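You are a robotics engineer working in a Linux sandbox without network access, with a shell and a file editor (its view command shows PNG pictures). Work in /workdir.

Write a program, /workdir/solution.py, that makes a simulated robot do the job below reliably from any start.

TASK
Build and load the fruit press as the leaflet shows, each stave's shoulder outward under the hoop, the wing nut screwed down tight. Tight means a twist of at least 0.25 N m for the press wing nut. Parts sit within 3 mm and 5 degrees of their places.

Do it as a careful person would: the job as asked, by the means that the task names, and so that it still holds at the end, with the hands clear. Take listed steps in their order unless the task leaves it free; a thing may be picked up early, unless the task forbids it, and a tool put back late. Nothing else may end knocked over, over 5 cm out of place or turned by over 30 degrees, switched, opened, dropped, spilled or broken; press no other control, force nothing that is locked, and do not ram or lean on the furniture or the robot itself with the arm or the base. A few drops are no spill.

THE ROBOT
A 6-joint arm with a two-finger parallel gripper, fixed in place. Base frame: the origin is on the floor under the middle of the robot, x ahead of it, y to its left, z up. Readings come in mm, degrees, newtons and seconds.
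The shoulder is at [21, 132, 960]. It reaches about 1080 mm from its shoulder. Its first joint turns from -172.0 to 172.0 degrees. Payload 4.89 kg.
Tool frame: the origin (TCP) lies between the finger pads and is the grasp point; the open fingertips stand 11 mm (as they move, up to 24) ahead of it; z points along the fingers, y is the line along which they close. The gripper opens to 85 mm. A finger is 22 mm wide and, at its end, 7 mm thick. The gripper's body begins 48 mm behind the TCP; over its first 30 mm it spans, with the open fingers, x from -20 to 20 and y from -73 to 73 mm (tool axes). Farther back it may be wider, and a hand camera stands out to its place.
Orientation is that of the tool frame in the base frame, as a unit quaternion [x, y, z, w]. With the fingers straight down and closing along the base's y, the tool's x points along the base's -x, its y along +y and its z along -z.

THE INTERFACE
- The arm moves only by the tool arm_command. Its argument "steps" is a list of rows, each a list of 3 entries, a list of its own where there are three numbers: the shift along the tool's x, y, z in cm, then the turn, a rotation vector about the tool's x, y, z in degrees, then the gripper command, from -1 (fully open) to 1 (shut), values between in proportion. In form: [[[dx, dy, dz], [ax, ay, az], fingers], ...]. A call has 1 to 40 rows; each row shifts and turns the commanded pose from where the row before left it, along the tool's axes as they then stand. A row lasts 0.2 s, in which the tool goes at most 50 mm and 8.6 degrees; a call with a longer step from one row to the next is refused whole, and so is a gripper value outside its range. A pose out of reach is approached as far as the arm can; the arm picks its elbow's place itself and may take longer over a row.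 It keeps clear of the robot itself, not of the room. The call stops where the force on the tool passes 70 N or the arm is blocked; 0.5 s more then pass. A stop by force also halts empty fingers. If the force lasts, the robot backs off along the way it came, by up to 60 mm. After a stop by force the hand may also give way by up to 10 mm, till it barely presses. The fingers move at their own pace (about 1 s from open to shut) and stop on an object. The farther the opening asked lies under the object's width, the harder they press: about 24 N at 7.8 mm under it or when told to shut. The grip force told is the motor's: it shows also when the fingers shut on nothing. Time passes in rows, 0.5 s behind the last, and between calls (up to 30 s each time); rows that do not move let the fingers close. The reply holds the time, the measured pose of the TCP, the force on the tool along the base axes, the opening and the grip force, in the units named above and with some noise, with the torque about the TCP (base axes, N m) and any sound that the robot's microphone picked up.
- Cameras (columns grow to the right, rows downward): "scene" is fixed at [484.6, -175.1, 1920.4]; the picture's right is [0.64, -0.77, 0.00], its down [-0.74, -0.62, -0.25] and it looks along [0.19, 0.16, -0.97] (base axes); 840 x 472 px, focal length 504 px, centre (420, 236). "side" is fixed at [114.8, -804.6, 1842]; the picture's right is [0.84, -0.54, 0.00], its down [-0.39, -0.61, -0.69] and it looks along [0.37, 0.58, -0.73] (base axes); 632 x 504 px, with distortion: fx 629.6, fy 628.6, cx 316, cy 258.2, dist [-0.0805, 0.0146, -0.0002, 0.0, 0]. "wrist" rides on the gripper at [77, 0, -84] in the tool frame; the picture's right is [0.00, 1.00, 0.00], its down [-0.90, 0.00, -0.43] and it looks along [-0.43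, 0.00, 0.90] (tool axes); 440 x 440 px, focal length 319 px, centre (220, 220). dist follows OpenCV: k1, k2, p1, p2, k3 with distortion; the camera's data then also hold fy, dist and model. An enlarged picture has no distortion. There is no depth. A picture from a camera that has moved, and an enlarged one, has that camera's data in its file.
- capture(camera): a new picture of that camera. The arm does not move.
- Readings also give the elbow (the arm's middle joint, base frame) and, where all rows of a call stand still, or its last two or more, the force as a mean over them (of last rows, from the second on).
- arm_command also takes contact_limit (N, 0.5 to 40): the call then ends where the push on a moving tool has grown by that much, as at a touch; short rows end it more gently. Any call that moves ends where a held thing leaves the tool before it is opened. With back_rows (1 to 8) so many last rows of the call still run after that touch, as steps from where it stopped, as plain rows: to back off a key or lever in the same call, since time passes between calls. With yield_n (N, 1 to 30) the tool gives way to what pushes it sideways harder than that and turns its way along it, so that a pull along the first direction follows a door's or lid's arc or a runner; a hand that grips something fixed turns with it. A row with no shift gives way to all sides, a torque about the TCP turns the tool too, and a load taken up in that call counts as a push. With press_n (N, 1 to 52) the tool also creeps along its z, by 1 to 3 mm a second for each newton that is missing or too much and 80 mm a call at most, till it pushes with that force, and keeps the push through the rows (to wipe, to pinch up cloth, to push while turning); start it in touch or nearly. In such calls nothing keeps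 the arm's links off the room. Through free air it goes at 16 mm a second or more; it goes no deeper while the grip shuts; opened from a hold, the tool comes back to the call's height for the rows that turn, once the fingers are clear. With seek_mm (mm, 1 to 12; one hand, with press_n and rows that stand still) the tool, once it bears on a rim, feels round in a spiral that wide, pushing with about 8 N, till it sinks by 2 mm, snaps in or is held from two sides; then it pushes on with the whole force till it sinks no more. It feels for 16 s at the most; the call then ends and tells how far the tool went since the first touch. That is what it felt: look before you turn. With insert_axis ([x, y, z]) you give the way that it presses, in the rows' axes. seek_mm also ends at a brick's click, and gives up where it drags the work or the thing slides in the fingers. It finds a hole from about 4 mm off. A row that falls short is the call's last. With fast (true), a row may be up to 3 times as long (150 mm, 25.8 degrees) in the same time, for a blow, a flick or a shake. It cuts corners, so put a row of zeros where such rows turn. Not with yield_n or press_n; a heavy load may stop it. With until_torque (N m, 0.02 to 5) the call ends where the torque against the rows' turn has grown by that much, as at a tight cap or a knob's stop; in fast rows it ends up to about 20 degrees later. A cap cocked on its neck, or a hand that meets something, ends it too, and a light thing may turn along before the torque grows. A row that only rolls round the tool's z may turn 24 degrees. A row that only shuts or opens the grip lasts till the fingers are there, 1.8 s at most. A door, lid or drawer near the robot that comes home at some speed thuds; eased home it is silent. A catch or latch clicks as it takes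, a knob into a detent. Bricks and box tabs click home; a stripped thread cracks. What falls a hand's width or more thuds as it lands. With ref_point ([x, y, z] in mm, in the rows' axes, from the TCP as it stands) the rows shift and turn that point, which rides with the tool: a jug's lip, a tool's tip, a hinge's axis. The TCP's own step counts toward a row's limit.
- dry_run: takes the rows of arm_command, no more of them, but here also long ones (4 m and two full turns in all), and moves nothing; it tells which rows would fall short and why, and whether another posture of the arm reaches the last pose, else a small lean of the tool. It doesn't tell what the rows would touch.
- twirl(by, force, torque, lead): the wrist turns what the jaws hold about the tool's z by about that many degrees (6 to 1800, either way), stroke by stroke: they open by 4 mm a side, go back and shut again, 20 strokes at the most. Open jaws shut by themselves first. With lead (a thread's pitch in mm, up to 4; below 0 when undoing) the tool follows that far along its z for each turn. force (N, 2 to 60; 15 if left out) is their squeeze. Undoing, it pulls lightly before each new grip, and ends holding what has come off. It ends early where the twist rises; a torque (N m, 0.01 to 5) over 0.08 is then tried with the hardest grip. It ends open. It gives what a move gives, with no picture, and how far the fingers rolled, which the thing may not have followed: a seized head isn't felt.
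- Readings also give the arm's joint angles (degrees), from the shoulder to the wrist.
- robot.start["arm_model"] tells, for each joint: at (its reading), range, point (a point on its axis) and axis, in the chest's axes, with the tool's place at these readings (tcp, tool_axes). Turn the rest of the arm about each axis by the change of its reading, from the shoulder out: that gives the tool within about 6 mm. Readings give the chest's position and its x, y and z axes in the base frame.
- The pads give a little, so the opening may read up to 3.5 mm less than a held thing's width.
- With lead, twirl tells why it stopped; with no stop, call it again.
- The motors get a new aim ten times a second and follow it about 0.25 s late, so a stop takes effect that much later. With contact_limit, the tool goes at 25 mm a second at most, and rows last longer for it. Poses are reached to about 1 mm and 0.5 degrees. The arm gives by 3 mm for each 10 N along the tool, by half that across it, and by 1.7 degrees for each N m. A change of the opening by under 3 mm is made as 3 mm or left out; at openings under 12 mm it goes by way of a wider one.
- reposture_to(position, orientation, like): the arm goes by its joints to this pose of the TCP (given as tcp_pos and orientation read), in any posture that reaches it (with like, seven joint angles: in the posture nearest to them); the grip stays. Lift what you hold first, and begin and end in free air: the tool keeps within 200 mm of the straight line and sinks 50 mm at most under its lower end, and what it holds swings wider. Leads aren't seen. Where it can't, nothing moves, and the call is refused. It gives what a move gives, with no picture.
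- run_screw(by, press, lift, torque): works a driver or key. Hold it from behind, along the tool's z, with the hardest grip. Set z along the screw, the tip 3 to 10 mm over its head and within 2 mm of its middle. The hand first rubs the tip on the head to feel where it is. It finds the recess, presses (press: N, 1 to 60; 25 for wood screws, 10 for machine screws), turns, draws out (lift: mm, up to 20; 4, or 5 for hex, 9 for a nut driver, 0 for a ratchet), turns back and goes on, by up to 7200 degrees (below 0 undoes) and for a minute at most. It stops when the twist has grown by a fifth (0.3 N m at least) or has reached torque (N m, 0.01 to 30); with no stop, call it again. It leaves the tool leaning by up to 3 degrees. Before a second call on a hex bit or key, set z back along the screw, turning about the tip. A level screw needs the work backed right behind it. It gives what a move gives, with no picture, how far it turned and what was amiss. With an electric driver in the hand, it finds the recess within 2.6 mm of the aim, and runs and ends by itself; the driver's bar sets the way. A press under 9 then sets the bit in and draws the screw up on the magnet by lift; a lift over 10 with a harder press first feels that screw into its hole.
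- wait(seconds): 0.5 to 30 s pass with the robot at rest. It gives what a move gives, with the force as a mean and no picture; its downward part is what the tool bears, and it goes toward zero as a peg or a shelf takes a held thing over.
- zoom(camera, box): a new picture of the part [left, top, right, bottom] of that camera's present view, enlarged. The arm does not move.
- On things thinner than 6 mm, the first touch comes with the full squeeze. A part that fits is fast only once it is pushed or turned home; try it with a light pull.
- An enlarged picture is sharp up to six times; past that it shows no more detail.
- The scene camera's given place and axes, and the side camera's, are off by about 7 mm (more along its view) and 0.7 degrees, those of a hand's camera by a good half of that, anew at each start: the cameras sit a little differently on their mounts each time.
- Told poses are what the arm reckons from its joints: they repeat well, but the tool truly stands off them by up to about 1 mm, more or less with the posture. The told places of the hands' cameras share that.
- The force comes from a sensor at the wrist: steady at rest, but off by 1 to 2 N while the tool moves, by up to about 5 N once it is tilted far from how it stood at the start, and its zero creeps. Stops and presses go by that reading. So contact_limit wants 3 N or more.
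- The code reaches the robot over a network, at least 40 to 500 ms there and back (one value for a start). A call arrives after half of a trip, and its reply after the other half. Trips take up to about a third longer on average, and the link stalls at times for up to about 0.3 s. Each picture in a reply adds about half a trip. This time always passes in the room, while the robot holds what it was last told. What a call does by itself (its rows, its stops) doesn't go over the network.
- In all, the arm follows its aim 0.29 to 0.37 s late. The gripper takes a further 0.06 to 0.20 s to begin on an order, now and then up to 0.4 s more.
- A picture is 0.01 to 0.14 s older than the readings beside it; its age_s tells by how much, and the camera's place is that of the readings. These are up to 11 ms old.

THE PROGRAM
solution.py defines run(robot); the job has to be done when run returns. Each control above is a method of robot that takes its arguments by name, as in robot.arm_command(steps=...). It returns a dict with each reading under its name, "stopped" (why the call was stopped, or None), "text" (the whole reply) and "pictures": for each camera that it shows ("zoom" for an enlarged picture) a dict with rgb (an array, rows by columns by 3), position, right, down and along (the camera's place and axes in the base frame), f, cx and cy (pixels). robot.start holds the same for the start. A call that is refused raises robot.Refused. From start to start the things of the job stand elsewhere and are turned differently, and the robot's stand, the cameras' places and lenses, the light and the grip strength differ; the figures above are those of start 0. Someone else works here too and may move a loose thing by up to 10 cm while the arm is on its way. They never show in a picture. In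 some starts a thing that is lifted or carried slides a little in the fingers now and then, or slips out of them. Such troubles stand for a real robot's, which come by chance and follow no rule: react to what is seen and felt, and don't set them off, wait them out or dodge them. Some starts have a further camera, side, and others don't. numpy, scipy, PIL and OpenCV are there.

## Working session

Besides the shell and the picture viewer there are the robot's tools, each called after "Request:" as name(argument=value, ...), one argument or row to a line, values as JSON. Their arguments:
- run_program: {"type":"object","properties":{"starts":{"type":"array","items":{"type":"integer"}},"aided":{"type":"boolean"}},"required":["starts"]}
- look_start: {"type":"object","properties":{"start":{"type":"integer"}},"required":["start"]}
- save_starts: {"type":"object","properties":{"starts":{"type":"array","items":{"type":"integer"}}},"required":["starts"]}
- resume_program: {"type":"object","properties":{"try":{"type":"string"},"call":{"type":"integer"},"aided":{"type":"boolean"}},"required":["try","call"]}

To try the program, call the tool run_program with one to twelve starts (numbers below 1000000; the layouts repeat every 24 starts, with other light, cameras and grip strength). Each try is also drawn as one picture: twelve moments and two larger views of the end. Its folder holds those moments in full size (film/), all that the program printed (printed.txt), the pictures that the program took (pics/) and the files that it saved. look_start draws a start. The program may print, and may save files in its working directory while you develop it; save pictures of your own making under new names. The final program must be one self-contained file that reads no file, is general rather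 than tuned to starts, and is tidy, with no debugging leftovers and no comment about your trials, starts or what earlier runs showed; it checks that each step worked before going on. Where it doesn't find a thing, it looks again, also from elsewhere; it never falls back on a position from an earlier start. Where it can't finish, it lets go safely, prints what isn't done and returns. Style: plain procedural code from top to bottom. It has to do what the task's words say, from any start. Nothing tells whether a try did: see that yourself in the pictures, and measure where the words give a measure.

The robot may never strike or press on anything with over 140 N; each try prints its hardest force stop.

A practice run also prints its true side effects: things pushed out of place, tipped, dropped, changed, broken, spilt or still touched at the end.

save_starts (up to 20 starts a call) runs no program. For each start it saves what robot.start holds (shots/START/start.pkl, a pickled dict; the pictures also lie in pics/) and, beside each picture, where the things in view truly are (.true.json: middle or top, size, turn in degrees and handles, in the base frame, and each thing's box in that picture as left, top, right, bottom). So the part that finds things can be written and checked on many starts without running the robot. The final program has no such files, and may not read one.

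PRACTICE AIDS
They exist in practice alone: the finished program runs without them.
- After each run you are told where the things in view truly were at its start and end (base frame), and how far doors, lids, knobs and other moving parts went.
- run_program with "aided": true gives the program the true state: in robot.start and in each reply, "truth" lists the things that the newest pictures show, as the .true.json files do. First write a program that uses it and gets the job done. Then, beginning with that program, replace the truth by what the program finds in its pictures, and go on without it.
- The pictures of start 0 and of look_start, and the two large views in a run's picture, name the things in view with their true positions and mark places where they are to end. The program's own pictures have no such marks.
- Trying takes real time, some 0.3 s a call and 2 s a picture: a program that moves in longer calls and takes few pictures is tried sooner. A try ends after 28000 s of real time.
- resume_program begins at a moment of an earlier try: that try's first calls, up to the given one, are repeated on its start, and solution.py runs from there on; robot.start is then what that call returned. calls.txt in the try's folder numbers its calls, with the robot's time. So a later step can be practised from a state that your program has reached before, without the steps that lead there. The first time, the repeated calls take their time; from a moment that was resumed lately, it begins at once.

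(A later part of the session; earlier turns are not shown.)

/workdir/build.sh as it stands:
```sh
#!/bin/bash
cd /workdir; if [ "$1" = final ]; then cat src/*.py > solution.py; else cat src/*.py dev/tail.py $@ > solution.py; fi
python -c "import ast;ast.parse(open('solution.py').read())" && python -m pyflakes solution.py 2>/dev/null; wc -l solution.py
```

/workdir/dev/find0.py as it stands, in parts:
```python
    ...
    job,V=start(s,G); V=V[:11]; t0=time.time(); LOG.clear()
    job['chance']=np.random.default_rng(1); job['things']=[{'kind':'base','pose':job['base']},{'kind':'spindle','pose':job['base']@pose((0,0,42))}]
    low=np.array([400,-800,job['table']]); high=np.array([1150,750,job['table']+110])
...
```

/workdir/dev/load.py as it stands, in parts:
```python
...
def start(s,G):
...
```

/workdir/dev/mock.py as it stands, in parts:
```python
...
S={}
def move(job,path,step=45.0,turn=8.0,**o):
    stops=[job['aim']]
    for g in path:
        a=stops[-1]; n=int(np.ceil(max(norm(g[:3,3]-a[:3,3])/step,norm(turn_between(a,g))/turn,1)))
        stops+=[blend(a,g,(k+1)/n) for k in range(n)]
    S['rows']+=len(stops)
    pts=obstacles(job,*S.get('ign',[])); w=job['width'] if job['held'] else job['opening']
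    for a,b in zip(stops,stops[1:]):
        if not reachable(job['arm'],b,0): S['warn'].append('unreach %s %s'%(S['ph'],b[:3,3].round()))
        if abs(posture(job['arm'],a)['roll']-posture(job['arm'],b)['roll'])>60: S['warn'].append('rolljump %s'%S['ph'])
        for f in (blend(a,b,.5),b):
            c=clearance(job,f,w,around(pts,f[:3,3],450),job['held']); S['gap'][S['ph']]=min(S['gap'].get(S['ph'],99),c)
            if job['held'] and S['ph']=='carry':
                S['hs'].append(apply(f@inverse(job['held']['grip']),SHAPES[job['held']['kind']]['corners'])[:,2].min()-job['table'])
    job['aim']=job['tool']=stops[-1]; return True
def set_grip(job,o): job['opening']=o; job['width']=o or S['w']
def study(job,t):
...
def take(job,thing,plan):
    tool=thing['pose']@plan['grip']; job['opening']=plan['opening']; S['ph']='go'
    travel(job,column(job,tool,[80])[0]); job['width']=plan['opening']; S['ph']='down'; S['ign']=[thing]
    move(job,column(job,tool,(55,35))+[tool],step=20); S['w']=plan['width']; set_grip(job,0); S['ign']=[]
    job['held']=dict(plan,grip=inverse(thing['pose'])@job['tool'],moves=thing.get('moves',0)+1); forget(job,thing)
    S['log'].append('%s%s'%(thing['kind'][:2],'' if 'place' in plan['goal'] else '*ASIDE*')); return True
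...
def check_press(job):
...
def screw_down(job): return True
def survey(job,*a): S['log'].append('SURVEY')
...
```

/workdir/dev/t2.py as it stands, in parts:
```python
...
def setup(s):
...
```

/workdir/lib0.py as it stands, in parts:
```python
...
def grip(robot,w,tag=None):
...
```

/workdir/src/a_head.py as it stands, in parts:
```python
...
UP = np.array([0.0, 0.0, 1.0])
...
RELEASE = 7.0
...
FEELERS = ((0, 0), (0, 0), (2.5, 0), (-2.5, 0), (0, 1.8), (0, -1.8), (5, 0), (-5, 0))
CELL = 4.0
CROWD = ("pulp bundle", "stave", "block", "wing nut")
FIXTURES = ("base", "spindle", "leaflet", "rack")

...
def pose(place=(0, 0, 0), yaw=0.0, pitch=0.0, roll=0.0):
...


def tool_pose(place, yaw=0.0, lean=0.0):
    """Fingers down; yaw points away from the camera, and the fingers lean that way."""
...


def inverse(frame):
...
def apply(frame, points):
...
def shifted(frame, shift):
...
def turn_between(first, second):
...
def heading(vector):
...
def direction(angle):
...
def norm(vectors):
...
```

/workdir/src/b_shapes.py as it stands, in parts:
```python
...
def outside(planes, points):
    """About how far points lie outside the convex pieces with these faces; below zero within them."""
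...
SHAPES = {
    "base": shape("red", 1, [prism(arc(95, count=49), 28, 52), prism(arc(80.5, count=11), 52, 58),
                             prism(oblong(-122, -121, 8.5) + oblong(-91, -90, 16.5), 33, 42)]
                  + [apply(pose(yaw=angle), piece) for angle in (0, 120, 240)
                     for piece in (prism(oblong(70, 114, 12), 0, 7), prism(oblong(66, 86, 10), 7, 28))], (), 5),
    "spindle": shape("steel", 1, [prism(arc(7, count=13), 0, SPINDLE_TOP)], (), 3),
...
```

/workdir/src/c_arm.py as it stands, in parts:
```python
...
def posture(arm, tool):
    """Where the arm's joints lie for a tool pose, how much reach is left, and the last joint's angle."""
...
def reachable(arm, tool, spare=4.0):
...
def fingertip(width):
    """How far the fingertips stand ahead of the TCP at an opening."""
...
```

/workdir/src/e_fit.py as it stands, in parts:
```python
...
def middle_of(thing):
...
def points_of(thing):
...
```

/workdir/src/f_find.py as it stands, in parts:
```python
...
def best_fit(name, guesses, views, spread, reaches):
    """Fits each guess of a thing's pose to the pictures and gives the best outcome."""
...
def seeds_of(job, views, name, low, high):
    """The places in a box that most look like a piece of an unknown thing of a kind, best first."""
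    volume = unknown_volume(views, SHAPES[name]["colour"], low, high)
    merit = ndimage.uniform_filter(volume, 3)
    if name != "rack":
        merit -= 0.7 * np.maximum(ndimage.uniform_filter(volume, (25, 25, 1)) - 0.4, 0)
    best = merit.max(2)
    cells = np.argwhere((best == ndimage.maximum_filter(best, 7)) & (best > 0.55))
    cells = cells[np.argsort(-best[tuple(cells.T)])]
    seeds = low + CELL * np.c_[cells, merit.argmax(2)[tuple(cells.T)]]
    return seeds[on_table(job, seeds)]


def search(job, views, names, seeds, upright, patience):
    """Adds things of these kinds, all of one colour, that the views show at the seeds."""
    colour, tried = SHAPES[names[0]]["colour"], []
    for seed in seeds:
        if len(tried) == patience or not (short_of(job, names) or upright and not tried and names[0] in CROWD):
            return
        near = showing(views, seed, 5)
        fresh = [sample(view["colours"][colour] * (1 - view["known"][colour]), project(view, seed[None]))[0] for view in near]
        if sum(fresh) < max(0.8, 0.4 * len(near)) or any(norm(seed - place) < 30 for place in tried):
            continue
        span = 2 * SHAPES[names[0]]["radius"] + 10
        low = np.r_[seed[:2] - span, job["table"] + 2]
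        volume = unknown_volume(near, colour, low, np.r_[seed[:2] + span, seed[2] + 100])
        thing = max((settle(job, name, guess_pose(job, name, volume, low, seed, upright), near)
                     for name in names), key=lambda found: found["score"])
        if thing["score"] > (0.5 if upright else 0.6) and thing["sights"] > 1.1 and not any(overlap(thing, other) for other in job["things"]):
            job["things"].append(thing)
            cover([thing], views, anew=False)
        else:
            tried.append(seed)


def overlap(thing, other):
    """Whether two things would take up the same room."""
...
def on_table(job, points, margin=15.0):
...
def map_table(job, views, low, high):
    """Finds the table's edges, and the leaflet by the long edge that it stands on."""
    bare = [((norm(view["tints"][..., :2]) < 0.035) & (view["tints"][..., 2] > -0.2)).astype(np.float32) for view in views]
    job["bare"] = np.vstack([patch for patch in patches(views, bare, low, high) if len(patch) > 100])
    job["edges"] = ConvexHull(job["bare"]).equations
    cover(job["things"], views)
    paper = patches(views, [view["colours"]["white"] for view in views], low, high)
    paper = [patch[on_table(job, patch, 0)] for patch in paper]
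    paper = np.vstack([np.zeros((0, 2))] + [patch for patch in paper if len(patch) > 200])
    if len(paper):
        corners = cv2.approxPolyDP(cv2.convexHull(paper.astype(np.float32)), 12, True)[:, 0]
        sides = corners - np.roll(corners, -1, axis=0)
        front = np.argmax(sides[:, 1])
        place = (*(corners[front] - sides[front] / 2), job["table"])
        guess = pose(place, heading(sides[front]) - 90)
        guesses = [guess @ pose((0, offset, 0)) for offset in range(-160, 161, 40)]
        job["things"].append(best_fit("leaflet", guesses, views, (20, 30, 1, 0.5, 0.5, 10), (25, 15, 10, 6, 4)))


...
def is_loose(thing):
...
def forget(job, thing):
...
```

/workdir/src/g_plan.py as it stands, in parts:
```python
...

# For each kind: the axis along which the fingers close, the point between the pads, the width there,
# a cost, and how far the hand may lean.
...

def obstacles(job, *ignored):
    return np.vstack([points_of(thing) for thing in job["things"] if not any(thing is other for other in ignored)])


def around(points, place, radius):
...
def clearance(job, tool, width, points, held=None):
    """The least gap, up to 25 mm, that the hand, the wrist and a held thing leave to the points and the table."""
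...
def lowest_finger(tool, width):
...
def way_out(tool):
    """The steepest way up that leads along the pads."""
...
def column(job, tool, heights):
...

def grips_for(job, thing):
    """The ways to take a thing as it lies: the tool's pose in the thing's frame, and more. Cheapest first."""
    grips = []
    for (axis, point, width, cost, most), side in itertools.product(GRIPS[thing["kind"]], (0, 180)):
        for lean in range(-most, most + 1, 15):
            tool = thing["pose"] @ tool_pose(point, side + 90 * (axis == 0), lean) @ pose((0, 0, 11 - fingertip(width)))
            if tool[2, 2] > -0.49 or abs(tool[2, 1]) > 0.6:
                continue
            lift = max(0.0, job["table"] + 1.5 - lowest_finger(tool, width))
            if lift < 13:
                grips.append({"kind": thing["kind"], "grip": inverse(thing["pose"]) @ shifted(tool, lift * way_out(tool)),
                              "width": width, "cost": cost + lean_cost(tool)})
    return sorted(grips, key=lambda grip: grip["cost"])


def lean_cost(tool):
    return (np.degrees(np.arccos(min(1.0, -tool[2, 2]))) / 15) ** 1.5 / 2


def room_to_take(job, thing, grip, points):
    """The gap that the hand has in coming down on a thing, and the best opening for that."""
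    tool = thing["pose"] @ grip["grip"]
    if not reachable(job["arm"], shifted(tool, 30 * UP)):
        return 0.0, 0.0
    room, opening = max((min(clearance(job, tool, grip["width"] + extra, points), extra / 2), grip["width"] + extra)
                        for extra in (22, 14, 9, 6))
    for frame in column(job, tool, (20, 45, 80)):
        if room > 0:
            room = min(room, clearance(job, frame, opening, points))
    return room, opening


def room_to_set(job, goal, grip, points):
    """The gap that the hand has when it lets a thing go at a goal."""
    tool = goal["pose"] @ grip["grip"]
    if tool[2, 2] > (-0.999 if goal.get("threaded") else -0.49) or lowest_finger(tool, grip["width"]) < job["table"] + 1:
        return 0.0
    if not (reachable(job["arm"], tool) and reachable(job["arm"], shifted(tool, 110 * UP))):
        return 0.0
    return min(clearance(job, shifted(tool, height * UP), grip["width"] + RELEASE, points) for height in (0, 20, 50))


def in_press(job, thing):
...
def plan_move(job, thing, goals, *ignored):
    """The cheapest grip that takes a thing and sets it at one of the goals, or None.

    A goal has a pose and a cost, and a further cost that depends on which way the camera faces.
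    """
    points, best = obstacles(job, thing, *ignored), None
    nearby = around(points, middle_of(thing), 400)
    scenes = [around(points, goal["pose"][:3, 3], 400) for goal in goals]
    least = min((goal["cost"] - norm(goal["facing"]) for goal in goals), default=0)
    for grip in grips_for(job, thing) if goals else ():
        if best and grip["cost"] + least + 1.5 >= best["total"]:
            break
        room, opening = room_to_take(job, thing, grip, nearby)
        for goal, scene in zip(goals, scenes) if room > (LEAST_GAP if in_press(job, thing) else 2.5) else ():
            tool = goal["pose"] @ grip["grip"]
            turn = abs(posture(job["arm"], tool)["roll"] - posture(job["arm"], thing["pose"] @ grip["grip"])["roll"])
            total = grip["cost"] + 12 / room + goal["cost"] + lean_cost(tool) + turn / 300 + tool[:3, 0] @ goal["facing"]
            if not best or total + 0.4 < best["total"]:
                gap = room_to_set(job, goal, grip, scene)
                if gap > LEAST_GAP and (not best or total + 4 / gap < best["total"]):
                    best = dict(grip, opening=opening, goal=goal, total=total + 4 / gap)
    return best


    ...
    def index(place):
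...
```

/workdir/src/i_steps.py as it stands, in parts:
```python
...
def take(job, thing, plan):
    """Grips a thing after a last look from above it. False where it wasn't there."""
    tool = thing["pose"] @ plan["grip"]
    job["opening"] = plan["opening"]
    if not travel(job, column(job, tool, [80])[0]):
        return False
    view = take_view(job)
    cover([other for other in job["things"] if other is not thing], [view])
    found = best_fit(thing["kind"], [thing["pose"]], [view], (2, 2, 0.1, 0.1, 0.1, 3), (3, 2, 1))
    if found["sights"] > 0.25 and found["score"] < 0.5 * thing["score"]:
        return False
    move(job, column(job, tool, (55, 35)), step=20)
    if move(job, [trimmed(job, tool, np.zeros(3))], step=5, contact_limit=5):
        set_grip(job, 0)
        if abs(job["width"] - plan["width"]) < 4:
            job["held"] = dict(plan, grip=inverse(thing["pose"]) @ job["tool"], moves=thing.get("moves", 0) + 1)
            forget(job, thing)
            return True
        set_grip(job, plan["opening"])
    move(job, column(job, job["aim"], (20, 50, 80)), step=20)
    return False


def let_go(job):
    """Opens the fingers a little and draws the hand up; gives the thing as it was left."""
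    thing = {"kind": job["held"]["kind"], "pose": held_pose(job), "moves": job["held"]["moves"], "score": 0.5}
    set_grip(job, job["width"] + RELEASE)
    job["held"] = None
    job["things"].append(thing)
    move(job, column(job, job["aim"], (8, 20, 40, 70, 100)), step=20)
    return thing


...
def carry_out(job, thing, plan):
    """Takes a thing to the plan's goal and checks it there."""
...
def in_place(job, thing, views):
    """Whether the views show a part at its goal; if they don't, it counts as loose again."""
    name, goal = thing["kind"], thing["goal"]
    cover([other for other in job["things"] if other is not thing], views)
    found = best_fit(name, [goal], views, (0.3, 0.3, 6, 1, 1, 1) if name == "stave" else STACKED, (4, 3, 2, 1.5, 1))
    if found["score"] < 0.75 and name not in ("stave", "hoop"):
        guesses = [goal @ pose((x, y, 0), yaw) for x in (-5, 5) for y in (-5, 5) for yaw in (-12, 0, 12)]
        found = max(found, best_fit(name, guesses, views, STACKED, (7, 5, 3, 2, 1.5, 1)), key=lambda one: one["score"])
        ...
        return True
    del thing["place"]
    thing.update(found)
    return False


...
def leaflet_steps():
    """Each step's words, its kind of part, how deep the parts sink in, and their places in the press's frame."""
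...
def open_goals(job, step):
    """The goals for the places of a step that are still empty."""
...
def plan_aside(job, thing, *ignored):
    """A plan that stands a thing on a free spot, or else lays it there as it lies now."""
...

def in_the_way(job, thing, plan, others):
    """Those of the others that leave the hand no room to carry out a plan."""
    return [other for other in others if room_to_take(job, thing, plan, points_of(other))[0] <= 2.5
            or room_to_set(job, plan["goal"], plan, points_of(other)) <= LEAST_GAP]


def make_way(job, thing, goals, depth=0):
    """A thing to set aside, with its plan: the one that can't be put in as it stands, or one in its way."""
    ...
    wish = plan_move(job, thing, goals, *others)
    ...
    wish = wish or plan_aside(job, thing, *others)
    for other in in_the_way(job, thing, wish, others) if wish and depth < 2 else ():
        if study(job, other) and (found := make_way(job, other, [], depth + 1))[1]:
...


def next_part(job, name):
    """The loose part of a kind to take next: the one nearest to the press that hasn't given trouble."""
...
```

View /workdir/m0.png

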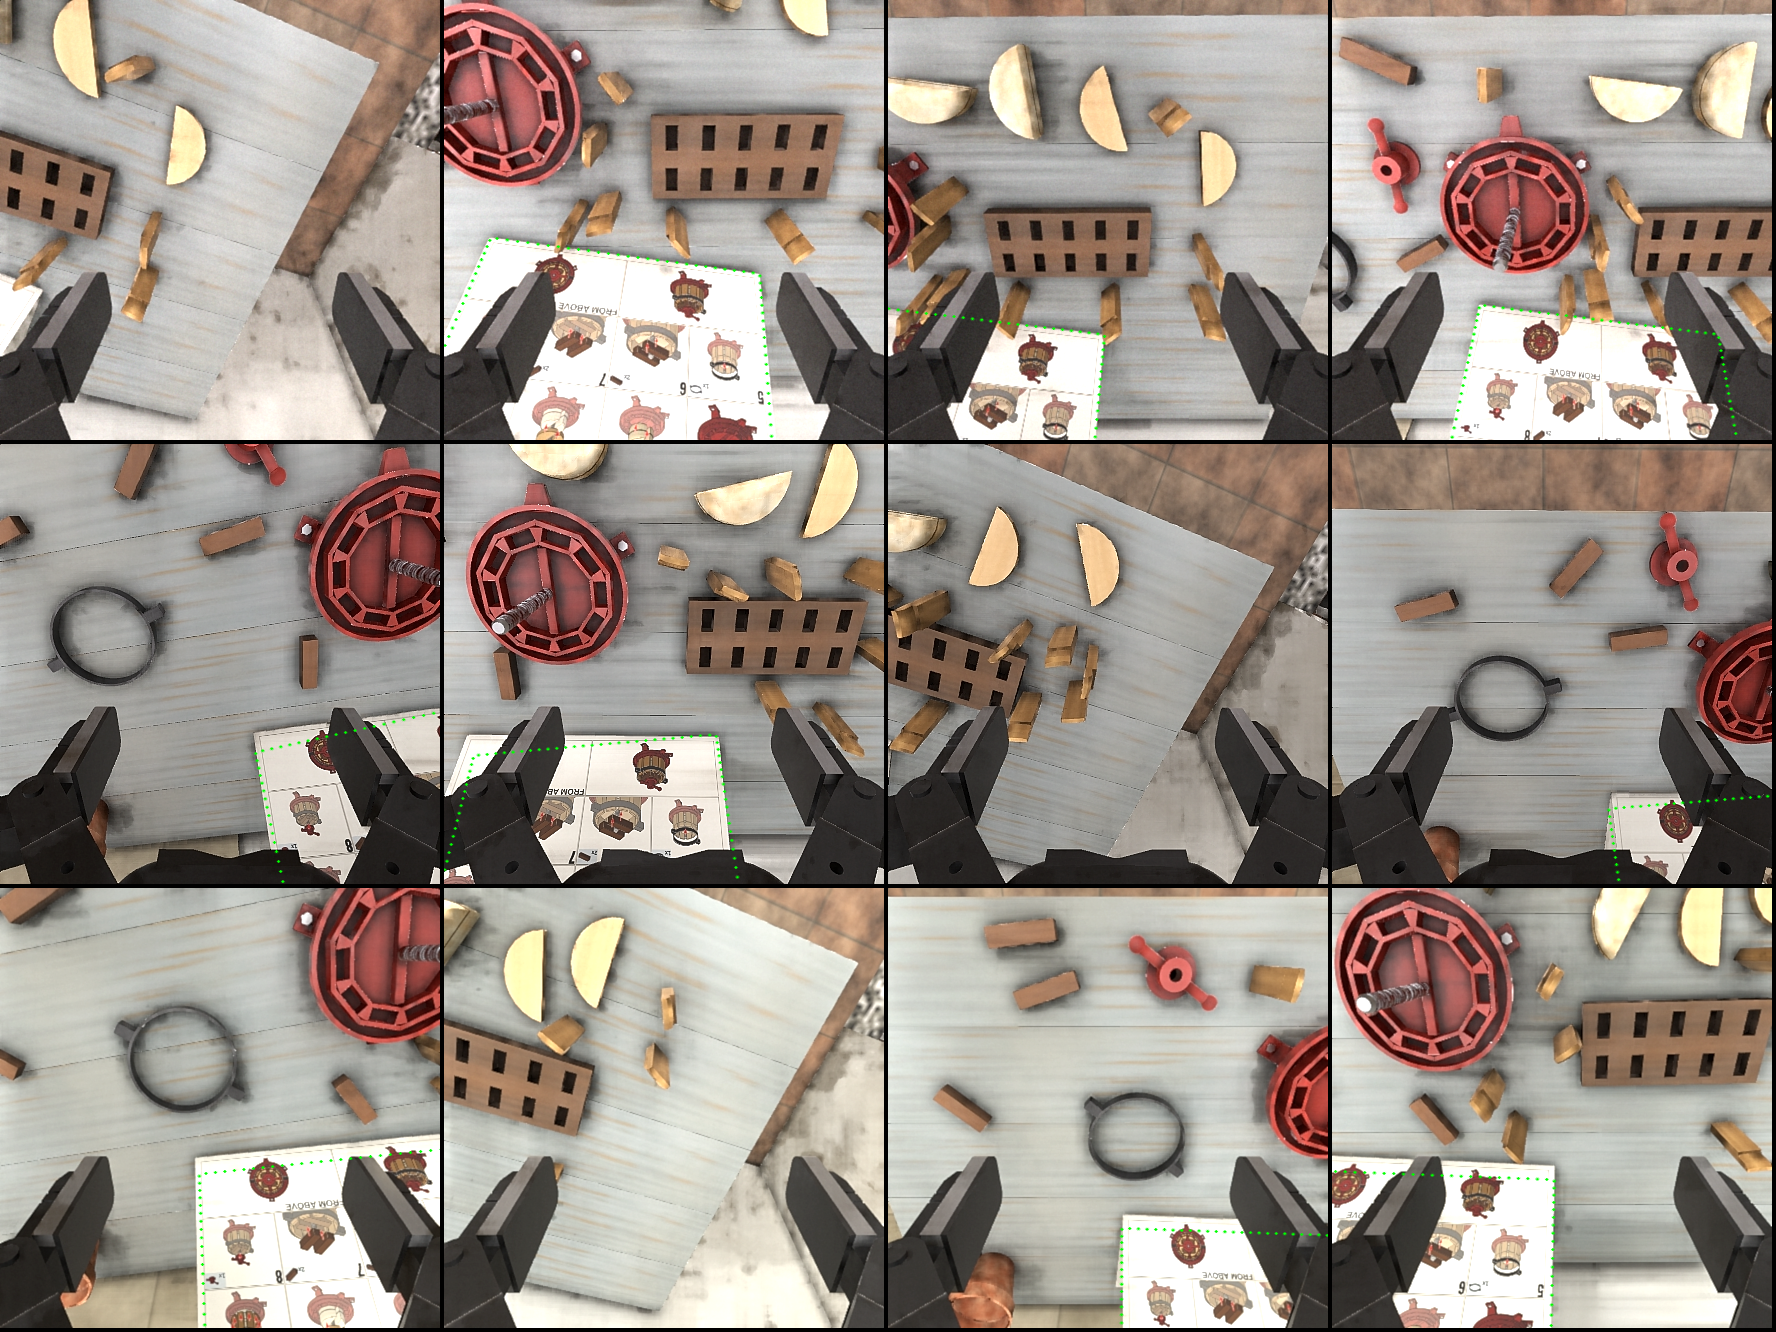

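```bash
cd /workdir && python - <<'E'
import re
def sub(f,a,b):
    s=open(f).read(); assert s.count(a)==1,(f,a,s.count(a)); open(f,'w').write(s.replace(a,b))
f='src/f_find.py'
sub(f,'''        guess = pose(place, heading(sides[front]) - 90)
        guesses = [guess @ pose((0, offset, 0)) for offset in range(-160, 161, 40)]
        job["things"].append(best_fit("leaflet", guesses, views, (20, 30, 1, 0.5, 0.5, 10), (25, 15, 10, 6, 4)))
''','''        leaflet = {"pose": pose(place, heading(sides[front]) - 90)}
        along = [pose((0, offset, 0)) for offset in range(-160, 161, 40)]
        for steps in (along, [pose((x, 0, 0), yaw) for x in (-40, -20, 0) for yaw in (-9, 0, 9)], along):
            guesses = [leaflet["pose"] @ step for step in steps]
            leaflet = best_fit("leaflet", guesses, views, (20, 30, 1, 0.5, 0.5, 10), (25, 15, 10, 6, 4))
        job["things"].append(leaflet)
''')
sub(f,'''    return seeds[on_table(job, seeds)]''','''    return seeds[on_table(job, seeds) & (norm(seeds[:, :2] - job["arm"]["axis"][:2]) < FARTHEST)]''')
sub('src/a_head.py','CELL = 4.0\n','CELL = 4.0\nFARTHEST = 1130.0\n')
f='src/g_plan.py'
s=open(f).read()
a=s.index('# For each kind: the axis'); b=s.index('def obstacles')
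s=s[:a]+'''# For each kind: the tool's yaw, the point between the pads, the width there, a cost, how far the hand may
# lean, and by how much the thing is left to twist into line as the fingers shut.
GRIPS = {
    "pulp bundle": [(90, (-0.3, side * 22, 56), 39.7, 0, 30, 0) for side in (-1, 1)]
                   + [(90, (-2.2, side * 30, 56), 37.2, 4, 15, 0) for side in (-1, 1)]
                   + [(90, (0, 0, 48), 41, 0, 135, 0)],
    "board": [(90, (-0.7, side * 22, 12), 43.2, 0, 30, 0) for side in (-1, 1)]
             + [(90, (-2.1, side * 31, 12), 40.4, 4, 15, 0) for side in (-1, 1)]
             + [(90, (0, 0, 12), 44.4, 0, 135, 0)],
    "stave": [(90, (-1.8, 0, 92), 10, 0, 15, 0), (90, (-1.8, 0, 94.5), 10, 0.5, 60, 0),
              (0, (-2, 0, 90), 29.6, 3, 135, 0), (90, (0, 0, 58), 13.4, 4, 135, 0), (0, (0, 0, 58), 29.6, 4, 135, 0)]
             + [(90, (-1.8, 0, 90), 10, 4 + abs(twist) / 6, 60, twist) for twist in (-45, -30, -15, 15, 30, 45)],
    "hoop": [(0, (side * 85, 0, 12), 16, 0, 45, 0) for side in (-1, 1)],
    "block": [(0, (offset, 0, 22), 22, abs(offset) / 15, 135, 0) for offset in (-28, -22, 0, 22, 28)]
             + [(90, (0, 0, 22), 78, 6, 60, 0)],
    "wing nut": [(0, (0, 0, 22), 36, 0, 180, 0)] + [(yaw, (0, 0, 22), 36, 2, 30, 0) for yaw in (-30, 30)],
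}


'''+s[b:]
a=s.index('def grips_for'); b=s.index('def lean_cost')
s=s[:a]+'''def grips_for(job, thing):
    """The ways to take a thing as it lies, cheapest first: the tool's pose, also in the thing's frame, and more."""
    grips, frame = [], thing["pose"]
    for (yaw, point, width, cost, most, twist), side in itertools.product(GRIPS[thing["kind"]], (0, 180)):
        span = width + 26 * abs(direction(twist)[1])
        for lean in range(-most, most + 1, 15) if frame[2, 2] > 0.99 or not twist else ():
            tool = frame @ tool_pose(point, yaw + side + twist, lean) @ pose((0, 0, 11 - fingertip(width)))
            if tool[2, 2] > -0.49 or abs(tool[2, 1]) > 0.6:
                continue
            lift = max(0.0, job["table"] + 1.5 - lowest_finger(tool, width))
            if lift < 13:
                tool = shifted(tool, lift * way_out(tool))
                grips.append({"kind": thing["kind"], "tool": tool, "width": width, "span": span, "rough": twist != 0,
                              "grip": inverse(frame @ pose(point, twist) @ inverse(pose(point))) @ tool,
                              "cost": cost + lean_cost(tool)})
    return sorted(grips, key=lambda grip: grip["cost"])


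'''+s[b:]
a=s.index('def room_to_take'); b=s.index('def room_to_set')
s=s[:a]+'''def room_to_take(job, grip, points):
    """The gap that the hand has in coming down for a grip, and the best opening for that."""
    tool = grip["tool"]
    if not reachable(job["arm"], shifted(tool, 30 * UP)):
        return 0.0, 0.0
    room, opening = max((min(clearance(job, tool, opening, points), (opening - grip["span"]) / 2), opening)
                        for opening in np.minimum(grip["span"] + np.array([22, 14, 9, 6]), 85))
    for frame in column(job, tool, (20, 45, 80)):
        if room > 0:
            room = min(room, clearance(job, frame, opening, points))
    return room, opening


'''+s[b:]
open(f,'w').write(s)
sub(f,'room_to_take(job, thing, grip, nearby)','room_to_take(job, grip, nearby)')
sub(f,'''posture(job["arm"], thing["pose"] @ grip["grip"])["roll"])''','''posture(job["arm"], grip["tool"])["roll"])''')
sub(f,'''    if tool[2, 2] > (-0.999 if goal.get("threaded") else -0.49) or lowest_finger(tool, grip["width"]) < job["table"] + 1:
        return 0.0
''','''    if tool[2, 2] > (-0.999 if goal.get("threaded") else -0.49) or grip["rough"] and "place" in goal:
        return 0.0
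    if lowest_finger(tool, grip["width"]) < job["table"] + 1:
        return 0.0
''')
f='src/i_steps.py'
sub(f,'''    tool = thing["pose"] @ plan["grip"]
    job["opening"]''','''    tool = plan["tool"]
    job["opening"]''')
sub(f,'''grip=inverse(thing["pose"]) @ job["tool"], moves''','''grip=plan["grip"] @ inverse(tool) @ job["tool"], moves''')
sub(f,'''def in_the_way(job, thing, plan, others):''','''def in_the_way(job, plan, others):''')
sub(f,'''room_to_take(job, thing, plan, points_of(other))''','''room_to_take(job, plan, points_of(other))''')
sub(f,'''in_the_way(job, thing, wish, others)''','''in_the_way(job, wish, others)''')
sub(f,'''set_grip(job, job["width"] + RELEASE)''','''set_grip(job, min(85, job["width"] + RELEASE))''')
sub('dev/mock.py',"tool=thing['pose']@plan['grip']","tool=plan['tool']")
sub('dev/mock.py',"grip=inverse(thing['pose'])@job['tool'],","")
sub('dev/find0.py',"job['chance']=","job['arm']={'axis':np.array([60,0,960.])}; job['chance']=")
sub('dev/mock.py',"S['gap'][S['ph']]=min(S['gap'].get(S['ph'],99),c)","S['gap'][S['ph']]=min(S['gap'].get(S['ph'],99),c)\n            if c<0.3 and S['ph']=='carry': S['warn'].append((job['held']['kind'],round(c,1),len(stops),[i for i,x in enumerate(stops) if x is b][0],(a[:3,3]-job['press'][:3,3]).round(),(b[:3,3]-job['press'][:3,3]).round(),round(norm(turn_between(a,b)))))")
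E
cd dev; cat > t5.py <<'E'
from t2 import *
# a part right beside the finished basket: is there a plan?
rng=np.random.default_rng(0); job=setup(25); job['things']=[t for t in job['things'] if t['kind'] in FIXTURES]
steps=leaflet_steps()
def build(n):
    job['things']=[t for t in job['things'] if t['kind'] in FIXTURES]
    for w,name,_,places in steps[:n]:
        job['things']+=[{'kind':name,'pose':job['press']@p,'place':(w,i)} for i,p in enumerate(places)]
for n in (4,6):
    out=[]; build(n); pts=obstacles(job); name=steps[n][1]
    while len(out)<30:
        a=rng.uniform(0,360); r=rng.uniform(105,150); t={'kind':name,'pose':pose(np.r_[(job['press'][:3,3]+r*direction(a))[:2],job['table']],a+90+rng.normal(0,25))}
        if outside(SHAPES[name]['planes'],apply(inverse(t['pose']),around(pts,t['pose'][:3,3],120))).min()<4: continue
        job['things'].append(t); p=plan_move(job,t,open_goals(job,steps[n])); q=p or plan_aside(job,t); job['things'].pop()
        out.append('%d@%d:%s'%(r,a,'ok' if p else 'aside' if q else 'NONE'))
    print(name,sorted(out))
E
(python t5.py > /tmp/a.txt 2>&1; python find0.py 33 34 35 29 >> /tmp/a.txt 2>&1) & timeout 560 python mock.py 24 30 26 29 > /tmp/b.txt 2>&1; wait; cat /tmp/a.txt /tmp/b.txt
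```

```text
block ['106@308:NONE', '113@145:ok', '115@286:aside', '115@320:ok', '118@208:NONE', '120@24:aside', '122@221:aside', '123@282:aside', '127@272:aside', '128@259:aside', '130@128:ok', '133@37:ok', '135@353:aside', '135@44:aside', '137@218:ok', '139@5:aside', '141@336:ok', '141@5:ok', '141@83:aside', '142@30:ok', '142@320:ok', '143@5:ok', '143@63:aside', '144@86:aside', '145@174:ok', '146@256:ok', '146@262:ok', '147@158:ok', '147@358:ok', '147@71:ok']
wing nut ['117@44:NONE', '118@279:NONE', '122@33:NONE', '122@60:NONE', '123@52:NONE', '126@281:NONE', '129@150:aside', '131@198:NONE', '131@202:aside', '132@292:NONE', '134@28:NONE', '135@50:ok', '140@284:aside', '142@15:aside', '142@204:ok', '143@171:ok', '143@269:aside', '144@25:aside', '144@310:aside', '144@65:aside', '146@170:aside', '147@252:aside', '148@225:ok', '148@240:ok', '149@123:ok', '149@152:ok', '149@175:ok', '149@278:aside', '149@292:ok', '149@295:ok']
33 9s 32 le44 ra86 bo92 bo94 pu76 pu88 st79(9,-1,-0;-170) st91 st89 st86 st85 st84 st83 st92 st86 st91 bl88 bl89 bl92 bl85 wi90 ho59  []
     rej ['56bo', '44pu', '41pu', '36bo']
34 10s 30 le37 ra73 bo91 bo91 pu91 pu90 st91 st93 st70 st84 st92 st92 st88 st87 st84 st86 bl90 bl83 bl87 bl89 wi85 ho61  []
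     rej ['53bo', '51bo', '48pu', '43bl']
35 15s 31 le44 ra84 bo93 bo94 pu80 pu81 st92 st80 st83 st93 st86 st80 st89 st81 st93 st92 bl92 bl88 bl85 bl86 wi92 ho64  []
     rej ['41pu', '40bo', '40bl']
29 14s 36 le76 ra84 bo93 pu88 bo94 pu92 st63 st93 st93 st89 st94 st89 st93 st92 st88 bl93 bl94 bl88 bl91 wi93 ho55 st67GHOST[ 883. -614.  893.] TILT MISSED [('stave', array([473., 127.]))]
     rej ['91st', '40bo', '40bo', '38bl', '37pu']
24 [1, 1, 0, 1, 1, 1, 1] 82s rows 2716 {'look': 25.0, 'go': 25.0, 'down': 3.4, 'leave': 0.4} [] 
    pu(100/143 r31 g2) pu(123/200 r53 g2) bo(109/200 r46 g2) bo(118/120 r29 g2 TRAVEL) st(72/74 r35 g4) st(55/73 r19 g4) st(45/72 r26 g4) st(7/72 r36 g4) st(170/170 r37 g4 TRAVEL) st(7/72 r34 g4) st(7/72 r53 g5) st(7/72 r40 g4) st*ASIDE*(7/11 r23 g25) st(7/72 r50 g4) SURVEY SURVEY SURVEY SURVEY ho(158/200 r45 g12) bl(163/170 r36 g2) bl(87/166 r40 g2) bl(58/166 r37 g3) bl(212/212 r29 g3 TRAVEL) wi(166/200 r37 g12)
30 [1, 1, 1, 1, 1, 1, 0] 84s rows 2600 {'look': 25.0, 'go': 25.0, 'down': 8.9, 'leave': 0.4} [] 
    pu(118/200 r40 g2) pu(74/83 r41 g2) bo(114/200 r44 g2) bo(74/187 r56 g2) st(72/76 r32 g4) st(41/120 r39 g4) st(11/72 r30 g4) st(40/73 r25 g4) st(46/73 r35 g4) st(47/72 r26 g4) st(44/72 r42 g4) st(7/72 r42 g4) st(7/73 r38 g4) st(7/73 r49 g4) ho(119/200 r38 g12) bl(136/166 r28 g2) bl(157/200 r35 g2) bl(91/167 r34 g3) bl(86/200 r48 g3) SURVEY SURVEY SURVEY SURVEY
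26 [1, 1, 1, 1, 1, 1, 1] 78s rows 2596 {'look': 25.0, 'go': 25.0, 'down': 3.2, 'leave': 0.4} [('pulp bundle', np.float64(-3.5), 17, 1, array([-191.,    6.,   25.]), array([-191.,    6.,   29.]), 0), ('pulp bundle', np.float64(-3.5), 17, 1, array([-191.,    6.,   25.]), array([-191.,    6.,   29.]), 0), ('pulp bundle', np.float64(-3.5), 17, 2, array([-191.,    6.,   29.]), array([-191.,    6.,   47.]), 0), ('pulp bundle', np.float64(-3.5), 17, 2, array([-191.,    6.,   29.]), array([-191.,    6.,   47.]), 0)] 
    pu(84/178 r42 g-4) pu(73/80 r23 g2) bo(68/200 r54 g2) bo(61/187 r58 g2) st(75/120 r38 g4) st(37/73 r44 g5) st(7/73 r40 g4) st(7/73 r48 g4) st(7/72 r41 g4) st(7/72 r36 g4) st(45/72 r43 g4) st(44/72 r41 g4) st(44/73 r37 g4) st(7/73 r36 g4) ho(152/200 r33 g12) bl(127/170 r35 g2) bl(7/166 r47 g2) bl(7/170 r68 g3) bl(7/200 r61 g3) wi(92/200 r39 g12)
29 [1, 1, 0, 1, 1, 1, 1] 89s rows 2383 {'look': 25.0, 'go': 25.0, 'down': 10.8, 'leave': 0.4} [('stave', np.float64(-5.0), 18, 1, array([-50.,  98.,  64.]), array([-50.,  98.,  68.]), 0), ('stave', np.float64(-3.0), 18, 1, array([-50.,  98.,  64.]), array([-50.,  98.,  68.]), 0), ('stave', np.float64(-0.2), 18, 2, array([-50.,  98.,  68.]), array([-50.,  98.,  85.]), 0), ('stave', np.float64(-0.2), 18, 2, array([-50.,  98.,  68.]), array([-50.,  98.,  85.]), 0)] 
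    pu(125/178 r43 g2) pu(75/200 r60 g2) bo(105/187 r49 g2) bo(62/200 r61 g2) st(73/76 r24 g-5) st(43/72 r39 g4) st(67/74 r25 g4) st(71/73 r23 g4) st(7/72 r34 g4) st(34/73 r45 g4) st(34/73 r36 g4) st(7/73 r44 g4) st(7/73 r52 g4) SURVEY SURVEY SURVEY SURVEY ho(129/200 r35 g12) bl(168/170 r35 g2) bl(160/200 r38 g2) bl(23/170 r44 g3) bl(19/200 r53 g3) wi(147/200 r31 g12)
```

```bash
cd /workdir/dev && cat > t3.py <<'E'
from t2 import *
job=setup(24)
for t in job['things']:
    if t['kind']=='stave' and t['pose'][0,3]>1000:
        pts=obstacles(job,t); print(t['pose'][:2,3].round(),round(heading(t['pose'][:3,0])))
        for g in grips_for(job,t):
            T=g['tool']; p=posture(job['arm'],shifted(T,30*UP))
            if p['spare']>-25 and g['rough']: print('   ',round(g['span']),T[:3,2].round(2),T[:3,0].round(2),round(p['spare']),round(p['roll']),[round(float(clearance(job,shifted(T,h*UP),g['span']+9,pts))) for h in (0,20,45,80)],room_to_take(job,g,pts))
print([ (t['pose'][:3,3],heading(t['pose'][:3,0])) for t in job['things'] if t['kind']=='leaflet'])
job=setup(30)
for w,name,_,places in leaflet_steps()[:6]: job['things']=[t for t in job['things'] if t['kind']!=name or 'place' in t]+[{'kind':name,'pose':job['press']@p,'place':(w,i)} for i,p in enumerate(places)]
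t=[t for t in job['things'] if t['kind']=='wing nut'][0]; print(t['pose'][:3,3]-job['press'][:3,3])
for g in grips_for(job,t):
    T=g['tool']; p=posture(job['arm'],shifted(T,30*UP))
    if p['spare']>0 and p['roll']<90 and T[2,2]<-.8:
        print('   ',T[:3,2].round(2),T[:3,0].round(2),round(p['spare']),round(p['roll']),{k:round(float(min(clearance(job,f,42,points_of(o)) for f in column(job,T,(0,20,45,80)) for o in job['things'] if o['kind']==k)),1) for k in ('base','stave','hoop','leaflet')})
E
python t3.py
```

```text
[1042.  224.] 30
    17 [ 0.5  -0.5  -0.71] [ 0.5  -0.5   0.71] -8 -130 [16, 25, 25, 25] (0.0, 0.0)
    17 [ 0.5  -0.5  -0.71] [-0.5   0.5  -0.71] -8 50 [16, 25, 25, 25] (0.0, 0.0)
    23 [ 0.43 -0.25 -0.87] [ 0.75 -0.44  0.5 ] -2 -144 [19, 22, 25, 25] (0.0, 0.0)
    23 [ 0.43 -0.25 -0.87] [-0.75  0.44 -0.5 ] -2 36 [19, 22, 25, 25] (0.0, 0.0)
    17 [ 0.61 -0.61 -0.5 ] [ 0.35 -0.35  0.87] -5 -137 [5, 19, 25, 25] (0.0, 0.0)
    17 [ 0.61 -0.61 -0.5 ] [-0.35  0.35 -0.87] -5 43 [5, 19, 25, 25] (0.0, 0.0)
    23 [ 0.61 -0.36 -0.71] [ 0.61 -0.36  0.71] 25 -147 [12, 23, 25, 25] (np.float64(11.0), np.float64(45.0))
    23 [ 0.61 -0.36 -0.71] [-0.61  0.36 -0.71] 25 33 [12, 23, 25, 25] (np.float64(11.0), np.float64(45.0))
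    28 [ 0.48 -0.13 -0.87] [ 0.84 -0.23  0.5 ] 17 -160 [15, 18, 25, 25] (np.float64(11.0), np.float64(50.384776310850235))
    28 [ 0.48 -0.13 -0.87] [-0.84  0.23 -0.5 ] 17 20 [15, 18, 25, 25] (np.float64(11.0), np.float64(50.384776310850235))
    23 [ 0.75 -0.44 -0.5 ] [ 0.43 -0.25  0.87] 31 -154 [-3, 16, 25, 25] (np.float64(-3.4120359911075866), np.float64(45.0))
    23 [ 0.75 -0.44 -0.5 ] [-0.43  0.25 -0.87] 31 26 [-3, 16, 25, 25] (np.float64(-3.4120359911075866), np.float64(45.0))
    28 [ 0.19  0.68 -0.71] [-0.19 -0.68 -0.71] -12 -76 [-4, -4, 0, 17] (0.0, 0.0)
    28 [ 0.19  0.68 -0.71] [0.19 0.68 0.71] -12 104 [-4, -4, 0, 17] (0.0, 0.0)
    28 [ 0.68 -0.19 -0.71] [ 0.68 -0.19  0.71] 51 -162 [16, 19, 25, 25] (np.float64(11.0), np.float64(50.384776310850235))
    28 [ 0.68 -0.19 -0.71] [-0.68  0.19 -0.71] 51 18 [16, 19, 25, 25] (np.float64(11.0), np.float64(50.384776310850235))
    28 [ 0.23  0.84 -0.5 ] [0.13 0.48 0.87] 1 105 [-23, -11, -3, 13] (0.0, 0.0)
    28 [ 0.23  0.84 -0.5 ] [-0.13 -0.48 -0.87] 1 -75 [-23, -11, -3, 13] (0.0, 0.0)
    28 [ 0.84 -0.23 -0.5 ] [ 0.48 -0.13  0.87] 63 -166 [-1, 17, 25, 25] (np.float64(-0.8863551803815426), np.float64(50.384776310850235))
    28 [ 0.84 -0.23 -0.5 ] [-0.48  0.13 -0.87] 63 14 [-1, 17, 25, 25] (np.float64(-0.8863551803815426), np.float64(50.384776310850235))
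[(array([1013.17,  -36.18,  741.97]), 6.076244972074228)]
[  65.9  -121.44  -42.  ]
    [-0.  0. -1.] [-0.98 -0.18  0.  ] 89 -31 {'base': 0.0, 'stave': -4.0, 'hoop': -4.0, 'leaflet': 25.0}
    [ 0.25  0.05 -0.97] [-0.95 -0.17 -0.26] 151 -33 {'base': 0.0, 'stave': -4.0, 'hoop': -4.0, 'leaflet': 25.0}
    [-0.25 -0.05 -0.97] [-0.95 -0.17  0.26] 23 -28 {'base': 0.0, 'stave': -0.3, 'hoop': -1.4, 'leaflet': 25.0}
    [ 0.49  0.09 -0.87] [-0.85 -0.16 -0.5 ] 203 -33 {'base': 0.0, 'stave': -4.0, 'hoop': -7.2, 'leaflet': 25.0}
    [-0.  0. -1.] [-0.94  0.34  0.  ] 89 -1 {'base': 2.3, 'stave': 2.7, 'hoop': -4.0, 'leaflet': 25.0}
    [-0.  0. -1.] [-0.76 -0.65  0.  ] 89 -61 {'base': 0.0, 'stave': -4.0, 'hoop': -4.0, 'leaflet': 25.0}
    [ 0.24 -0.09 -0.97] [-0.91  0.32 -0.26] 155 -2 {'base': 0.0, 'stave': -4.0, 'hoop': -7.3, 'leaflet': 25.0}
    [ 0.2   0.17 -0.97] [-0.74 -0.63 -0.26] 129 -65 {'base': 0.0, 'stave': -0.4, 'hoop': -4.0, 'leaflet': 25.0}
    [-0.2  -0.17 -0.97] [-0.74 -0.63  0.26] 45 -57 {'base': 0.0, 'stave': -4.0, 'hoop': -4.0, 'leaflet': 25.0}
    [-0.24  0.09 -0.97] [-0.91  0.32  0.26] 18 -1 {'base': 9.0, 'stave': 11.7, 'hoop': -4.0, 'leaflet': 25.0}
    [ 0.47 -0.17 -0.87] [-0.82  0.29 -0.5 ] 208 -1 {'base': -4.0, 'stave': -23.4, 'hoop': -26.2, 'leaflet': 25.0}
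    [ 0.38  0.32 -0.87] [-0.66 -0.56 -0.5 ] 164 -67 {'base': 0.0, 'stave': 3.2, 'hoop': -4.0, 'leaflet': 25.0}
    [-0.38 -0.32 -0.87] [-0.66 -0.56  0.5 ] 0 -50 {'base': 0.0, 'stave': -4.0, 'hoop': -4.0, 'leaflet': 25.0}
```

```bash
cd /workdir && ./lg 015_start26 'TAKE' 60 | tail -8; awk '{ $1=$1; print }' runs/015_start26/calls.log | sed -n '738,762p' | cut -c1-170
```

```text
#625 TAKE True hoop [928. -222.5 739.8][94.5 -0.3 -0.2] s0.6
#645 TAKE True block [676. -552.8 738.7][72.4 -0. -0.1] s0.9
#665 TAKE True block [761.6 -422.7 739.3][110.9 -0.1 -0.2] s
#685 TAKE True block [580.9 -396.7 738.6][58.6 -0. 0.1] s0.9
#706 TAKE True block [615.1 -149.1 739.2][-0. -0. 0.] s0.95 
#726 TAKE True block [758. -20.6 879.3][0.3 -0.3 -0.5] s0.81
#744 TAKE True wing nut [659.6 -276.1 739.9][-10.1 0. -0.] s
#761 TAKE True wing nut [658.7 -276.9 740.4][-12.3 -0. -0.1]
#738 arm_ {'steps': 17} t1912.1 p[618.9, -293.7, 955.1] F[-0.6, 0.3, -0.2] T[-0.03, -0.07, 0.01] w85.3/0.0
#739 capt {'camera': 'wrist'} tNone pNone FNone TNone wNone/None
#740 arm_ {'steps': 12} t1916.2 p[659.3, -275.9, 853.6] F[-0.5, 0.0, 0.7] T[-0.01, -0.07, 0.02] w58.4/0.1
#741 capt {'camera': 'wrist'} tNone pNone FNone TNone wNone/None
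#742 arm_ {'steps': 4} t1918.5 p[659.4, -276.0, 809.2] F[-0.1, -1.1, 0.8] T[0.15, -0.01, 0.02] w58.4/0.2
#743 arm_ {'steps': 9, 'contact_limit': 5} t1921.2 p[659.6, -276.4, 774.2] F[-0.5, -0.3, 0.1] T[0.04, -0.07, 0.01] w58.4/0.1
#744 arm_ {'steps': 2} t1922.9 p[659.7, -276.2, 773.4] F[0.0, 0.9, -0.6] T[-0.05, -0.01, 0.03] w35.9/33.7
#745 arm_ {'steps': 7} t1925.3 p[659.2, -276.1, 853.7] F[-0.3, -0.6, 0.0] T[0.1, -0.04, 0.01] w2.1/1.1 stopped in row 7: the held thing left the tool; the commanded pose 
#746 arm_ {'steps': 5} t1927.2 p[659.4, -275.8, 903.9] F[-0.2, -0.2, -0.2] T[0.02, -0.03, 0.0] w0.0/28.0
#747 arm_ {'steps': 19} t1932.0 p[664.3, -211.0, 999.9] F[-0.8, 0.4, 0.1] T[-0.05, -0.13, 0.01] w85.3/0.0
#748 capt {'camera': 'wrist'} tNone pNone FNone TNone wNone/None
#749 arm_ {'steps': 13} t1936.1 p[600.6, -248.8, 1000.2] F[0.2, -0.4, -0.6] T[0.06, 0.02, 0.01] w85.3/0.1
#750 capt {'camera': 'wrist'} tNone pNone FNone TNone wNone/None
#751 arm_ {'steps': 12} t1940.0 p[613.3, -322.0, 1000.0] F[0.1, -0.2, -0.1] T[0.03, 0.02, 0.02] w85.3/0.0
#752 capt {'camera': 'wrist'} tNone pNone FNone TNone wNone/None
#753 arm_ {'steps': 24} t1946.5 p[647.3, -234.7, 954.7] F[-0.4, -0.8, 0.4] T[0.12, -0.07, 0.01] w85.3/0.0
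#754 capt {'camera': 'wrist'} tNone pNone FNone TNone wNone/None
#755 arm_ {'steps': 17} t1951.3 p[619.7, -295.6, 955.1] F[-0.2, -0.1, 0.8] T[0.02, -0.03, 0.01] w85.3/0.1
#756 capt {'camera': 'wrist'} tNone pNone FNone TNone wNone/None
#757 arm_ {'steps': 12} t1955.3 p[658.6, -276.6, 854.2] F[0.0, -0.6, 0.6] T[0.08, 0.0, 0.02] w58.4/0.0
#758 capt {'camera': 'wrist'} tNone pNone FNone TNone wNone/None
#759 arm_ {'steps': 4} t1957.6 p[658.9, -276.5, 809.4] F[-0.6, -0.8, 0.3] T[0.12, -0.09, 0.02] w58.4/0.0
#760 arm_ {'steps': 8, 'contact_limit': 5} t1960.1 p[658.9, -276.7, 774.5] F[-0.7, 0.6, 0.0] T[-0.07, -0.09, 0.02] w58.4/0.0
#761 arm_ {'steps': 2} t1962.0 p[659.0, -276.9, 774.7] F[-0.8, 0.4, 1.0] T[-0.08, -0.03, 0.01] w35.9/34.2
#762 arm_ {'steps': 7} t1964.4 p[658.8, -276.6, 854.4] F[-0.2, -0.1, -3.1] T[0.03, -0.03, 0.01] w35.9/33.7
```

```bash
cd /workdir && cat > dev/ed.py <<'E'
def sub(f,a,b):
    f='/workdir/'+f; s=open(f).read(); assert s.count(a)==1,(f,a,s.count(a)); open(f,'w').write(s.replace(a,b))
def fn(f,name,new):
    """replace a top-level function"""
    import re
    f='/workdir/'+f; s=open(f).read(); a=s.index('def %s('%name); m=re.search(r'\n\n\n(?=\S)|\Z',s[a:]); b=a+m.start()
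    open(f,'w').write(s[:a]+new.strip('\n')+(s[b:] or '\n'))
E
python - <<'E'
import sys; sys.path.insert(0,'dev')
from ed import *
sub('src/g_plan.py','''[(yaw, (0, 0, 22), 36, 2, 30, 0) for yaw in (-30, 30)],''','''[(yaw, (0, 0, 22), 36, 2, 30, 0) for yaw in (-30, 30)]
                + [(yaw, (side * 54, 0, 26), 18, 12, 60, 0) for side in (-1, 1) for yaw in (-30, 0, 30)],''')
sub('src/g_plan.py','''"rough": twist != 0,''','''"rough": cost > 6,''')
sub('src/f_find.py','''        if thing["score"] > (0.5 if upright else 0.6) and thing["sights"] > 1.1 and not any(overlap(thing, other) for other in job["things"]):
''','''        if thing["score"] > (0.5 if upright else 0.6) and thing["sights"] > 1.1 and could_lie_so(job, thing):
''')
fn('src/f_find.py','overlap','''
def could_lie_so(job, thing):
    """Whether a thing has its room to itself and something to rest on."""
    kind, points = SHAPES[thing["kind"]], points_of(thing)
    for other in job["things"]:
        inner = apply(inverse(other["pose"]) @ thing["pose"], kind["inner"])
        if np.mean(outside(SHAPES[other["kind"]]["planes"], inner) < 0) > 0.3:
            return False
    others = apply(inverse(thing["pose"]), around(obstacles(job), middle_of(thing), kind["radius"] + 10))
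    return points[:, 2].min() < job["table"] + 10 or len(others) > 0 and outside(kind["planes"], others).min() < 8
''')
f='src/i_steps.py'
sub(f,'''    del thing["place"]
    thing.update(found)
''','''    thing.update(found, left=thing.pop("place"))
''')
fn(f,'do_step','''
def clear_round_press(job):
    """Sets aside those parts that the hand could not take once the basket stands."""
    basket = np.vstack([apply(job["press"] @ place, SHAPES[name]["surface"])
                        for _, name, _, places in leaflet_steps()[:4] for place in places])
    for _ in range(6):
        hemmed = [thing for thing in job["things"] if thing["kind"] in ("block", "wing nut") and not any(
            room_to_take(job, grip, basket)[0] > 5 for grip in grips_for(job, thing) if grip["cost"] < 3)]
        hemmed = [thing for thing in hemmed if norm(middle_of(thing) - job["press"][:3, 3]) < 200]
        if hemmed and study(job, hemmed[0]):
            thing, plan = make_way(job, hemmed[0], [])
            if not plan:
                return
            carry_out(job, thing, plan)


def do_step(job, step):
    """Fills the places of one step. False where it had to give up."""
    name, surveys = step[1], 0
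    if name == "stave":
        clear_round_press(job)
    for _ in range(20 + 4 * len(step[3])):
        goals = open_goals(job, step)
        if not goals:
            if name != "stave" or check_press(job):
                return True
            continue
        thing = next_part(job, name)
        if not thing:
            surveys += 1
            if surveys > 4:
                return False
            survey(job, (0, 40, -40)[surveys % 3])
            continue
        if not study(job, thing):
            continue
        thing["tries"] = thing.get("tries", 0) + 1
        for goal in goals:
            goal["cost"] += norm(goal["pose"][:3, 3] - thing["pose"][:3, 3]) / (5 if in_press(job, thing) else 200)
        goals = sorted(goals, key=lambda goal: goal["cost"]) if thing["pose"][2, 2] > 0.95 else []
        plan = plan_move(job, thing, goals)
        if not plan and "left" in thing and norm(thing["pose"][:3, 3] - thing["goal"][:3, 3]) < 3:
            thing["place"] = thing["left"]
        elif not plan and (thing["tries"] > 1 or next_part(job, name) is thing):
            thing, plan = make_way(job, thing, goals)
        if plan:
            carry_out(job, thing, plan)
        if job["held"]:
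            return screw_down(job)
        if thing.get("tries", 0) > 3 and is_loose(thing):
            forget(job, thing)
    return False
''')
E
./build.sh; cd dev;  timeout 560 python mock.py 24 > /tmp/a.txt 2>&1 & timeout 560 python mock.py 30 > /tmp/b.txt 2>&1; wait; cat /tmp/a.txt /tmp/b.txt
```

```text
1649 solution.py
24 [1, 1, 1, 1, 1, 1, 1] 106s rows 2962 {'look': 25.0, 'go': 25.0, 'down': 3.4, 'leave': 0.4} [] 
    pu(100/143 r31 g2) pu(123/200 r53 g2) bo(109/200 r46 g2) bo(118/120 r29 g2 TRAVEL) st(72/74 r35 g4) st(55/73 r19 g4) st(45/72 r26 g4) st(7/72 r36 g4) st(170/170 r37 g4 TRAVEL) st(7/72 r34 g4) st(7/72 r53 g5) st(7/72 r40 g4) st*ASIDE*(11/48 r31 g22) st(25/73 r49 g4) st*ASIDE*(7/12 r23 g25) st(7/73 r50 g4) ho(152/200 r32 g12) bl(163/170 r36 g2) bl(87/166 r40 g2) bl(58/166 r37 g3) bl(212/212 r29 g3 TRAVEL) wi(166/200 r37 g12)
30 [1, 1, 1, 1, 1, 1, 1] 101s rows 2660 {'look': 25.0, 'go': 25.0, 'down': 7.8, 'leave': 0.4} [] 
    pu(118/200 r40 g2) pu(74/83 r41 g2) bo(114/200 r44 g2) bo(74/187 r56 g2) wi*ASIDE*(11/12 r15 g10) st(72/76 r32 g4) st(41/120 r39 g4) st(11/72 r30 g4) st(25/73 r25 g4) st(43/73 r34 g4) st(47/72 r26 g4) st(44/72 r42 g4) st(7/72 r42 g4) st(7/73 r38 g4) st(7/73 r49 g4) ho(119/200 r38 g12) bl(136/166 r28 g2) bl(157/200 r35 g2) bl(86/167 r33 g3) bl(80/200 r47 g3) wi(160/200 r36 g12)
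```

```bash
cd /workdir && ./build.sh
```

```text
1649 solution.py
```

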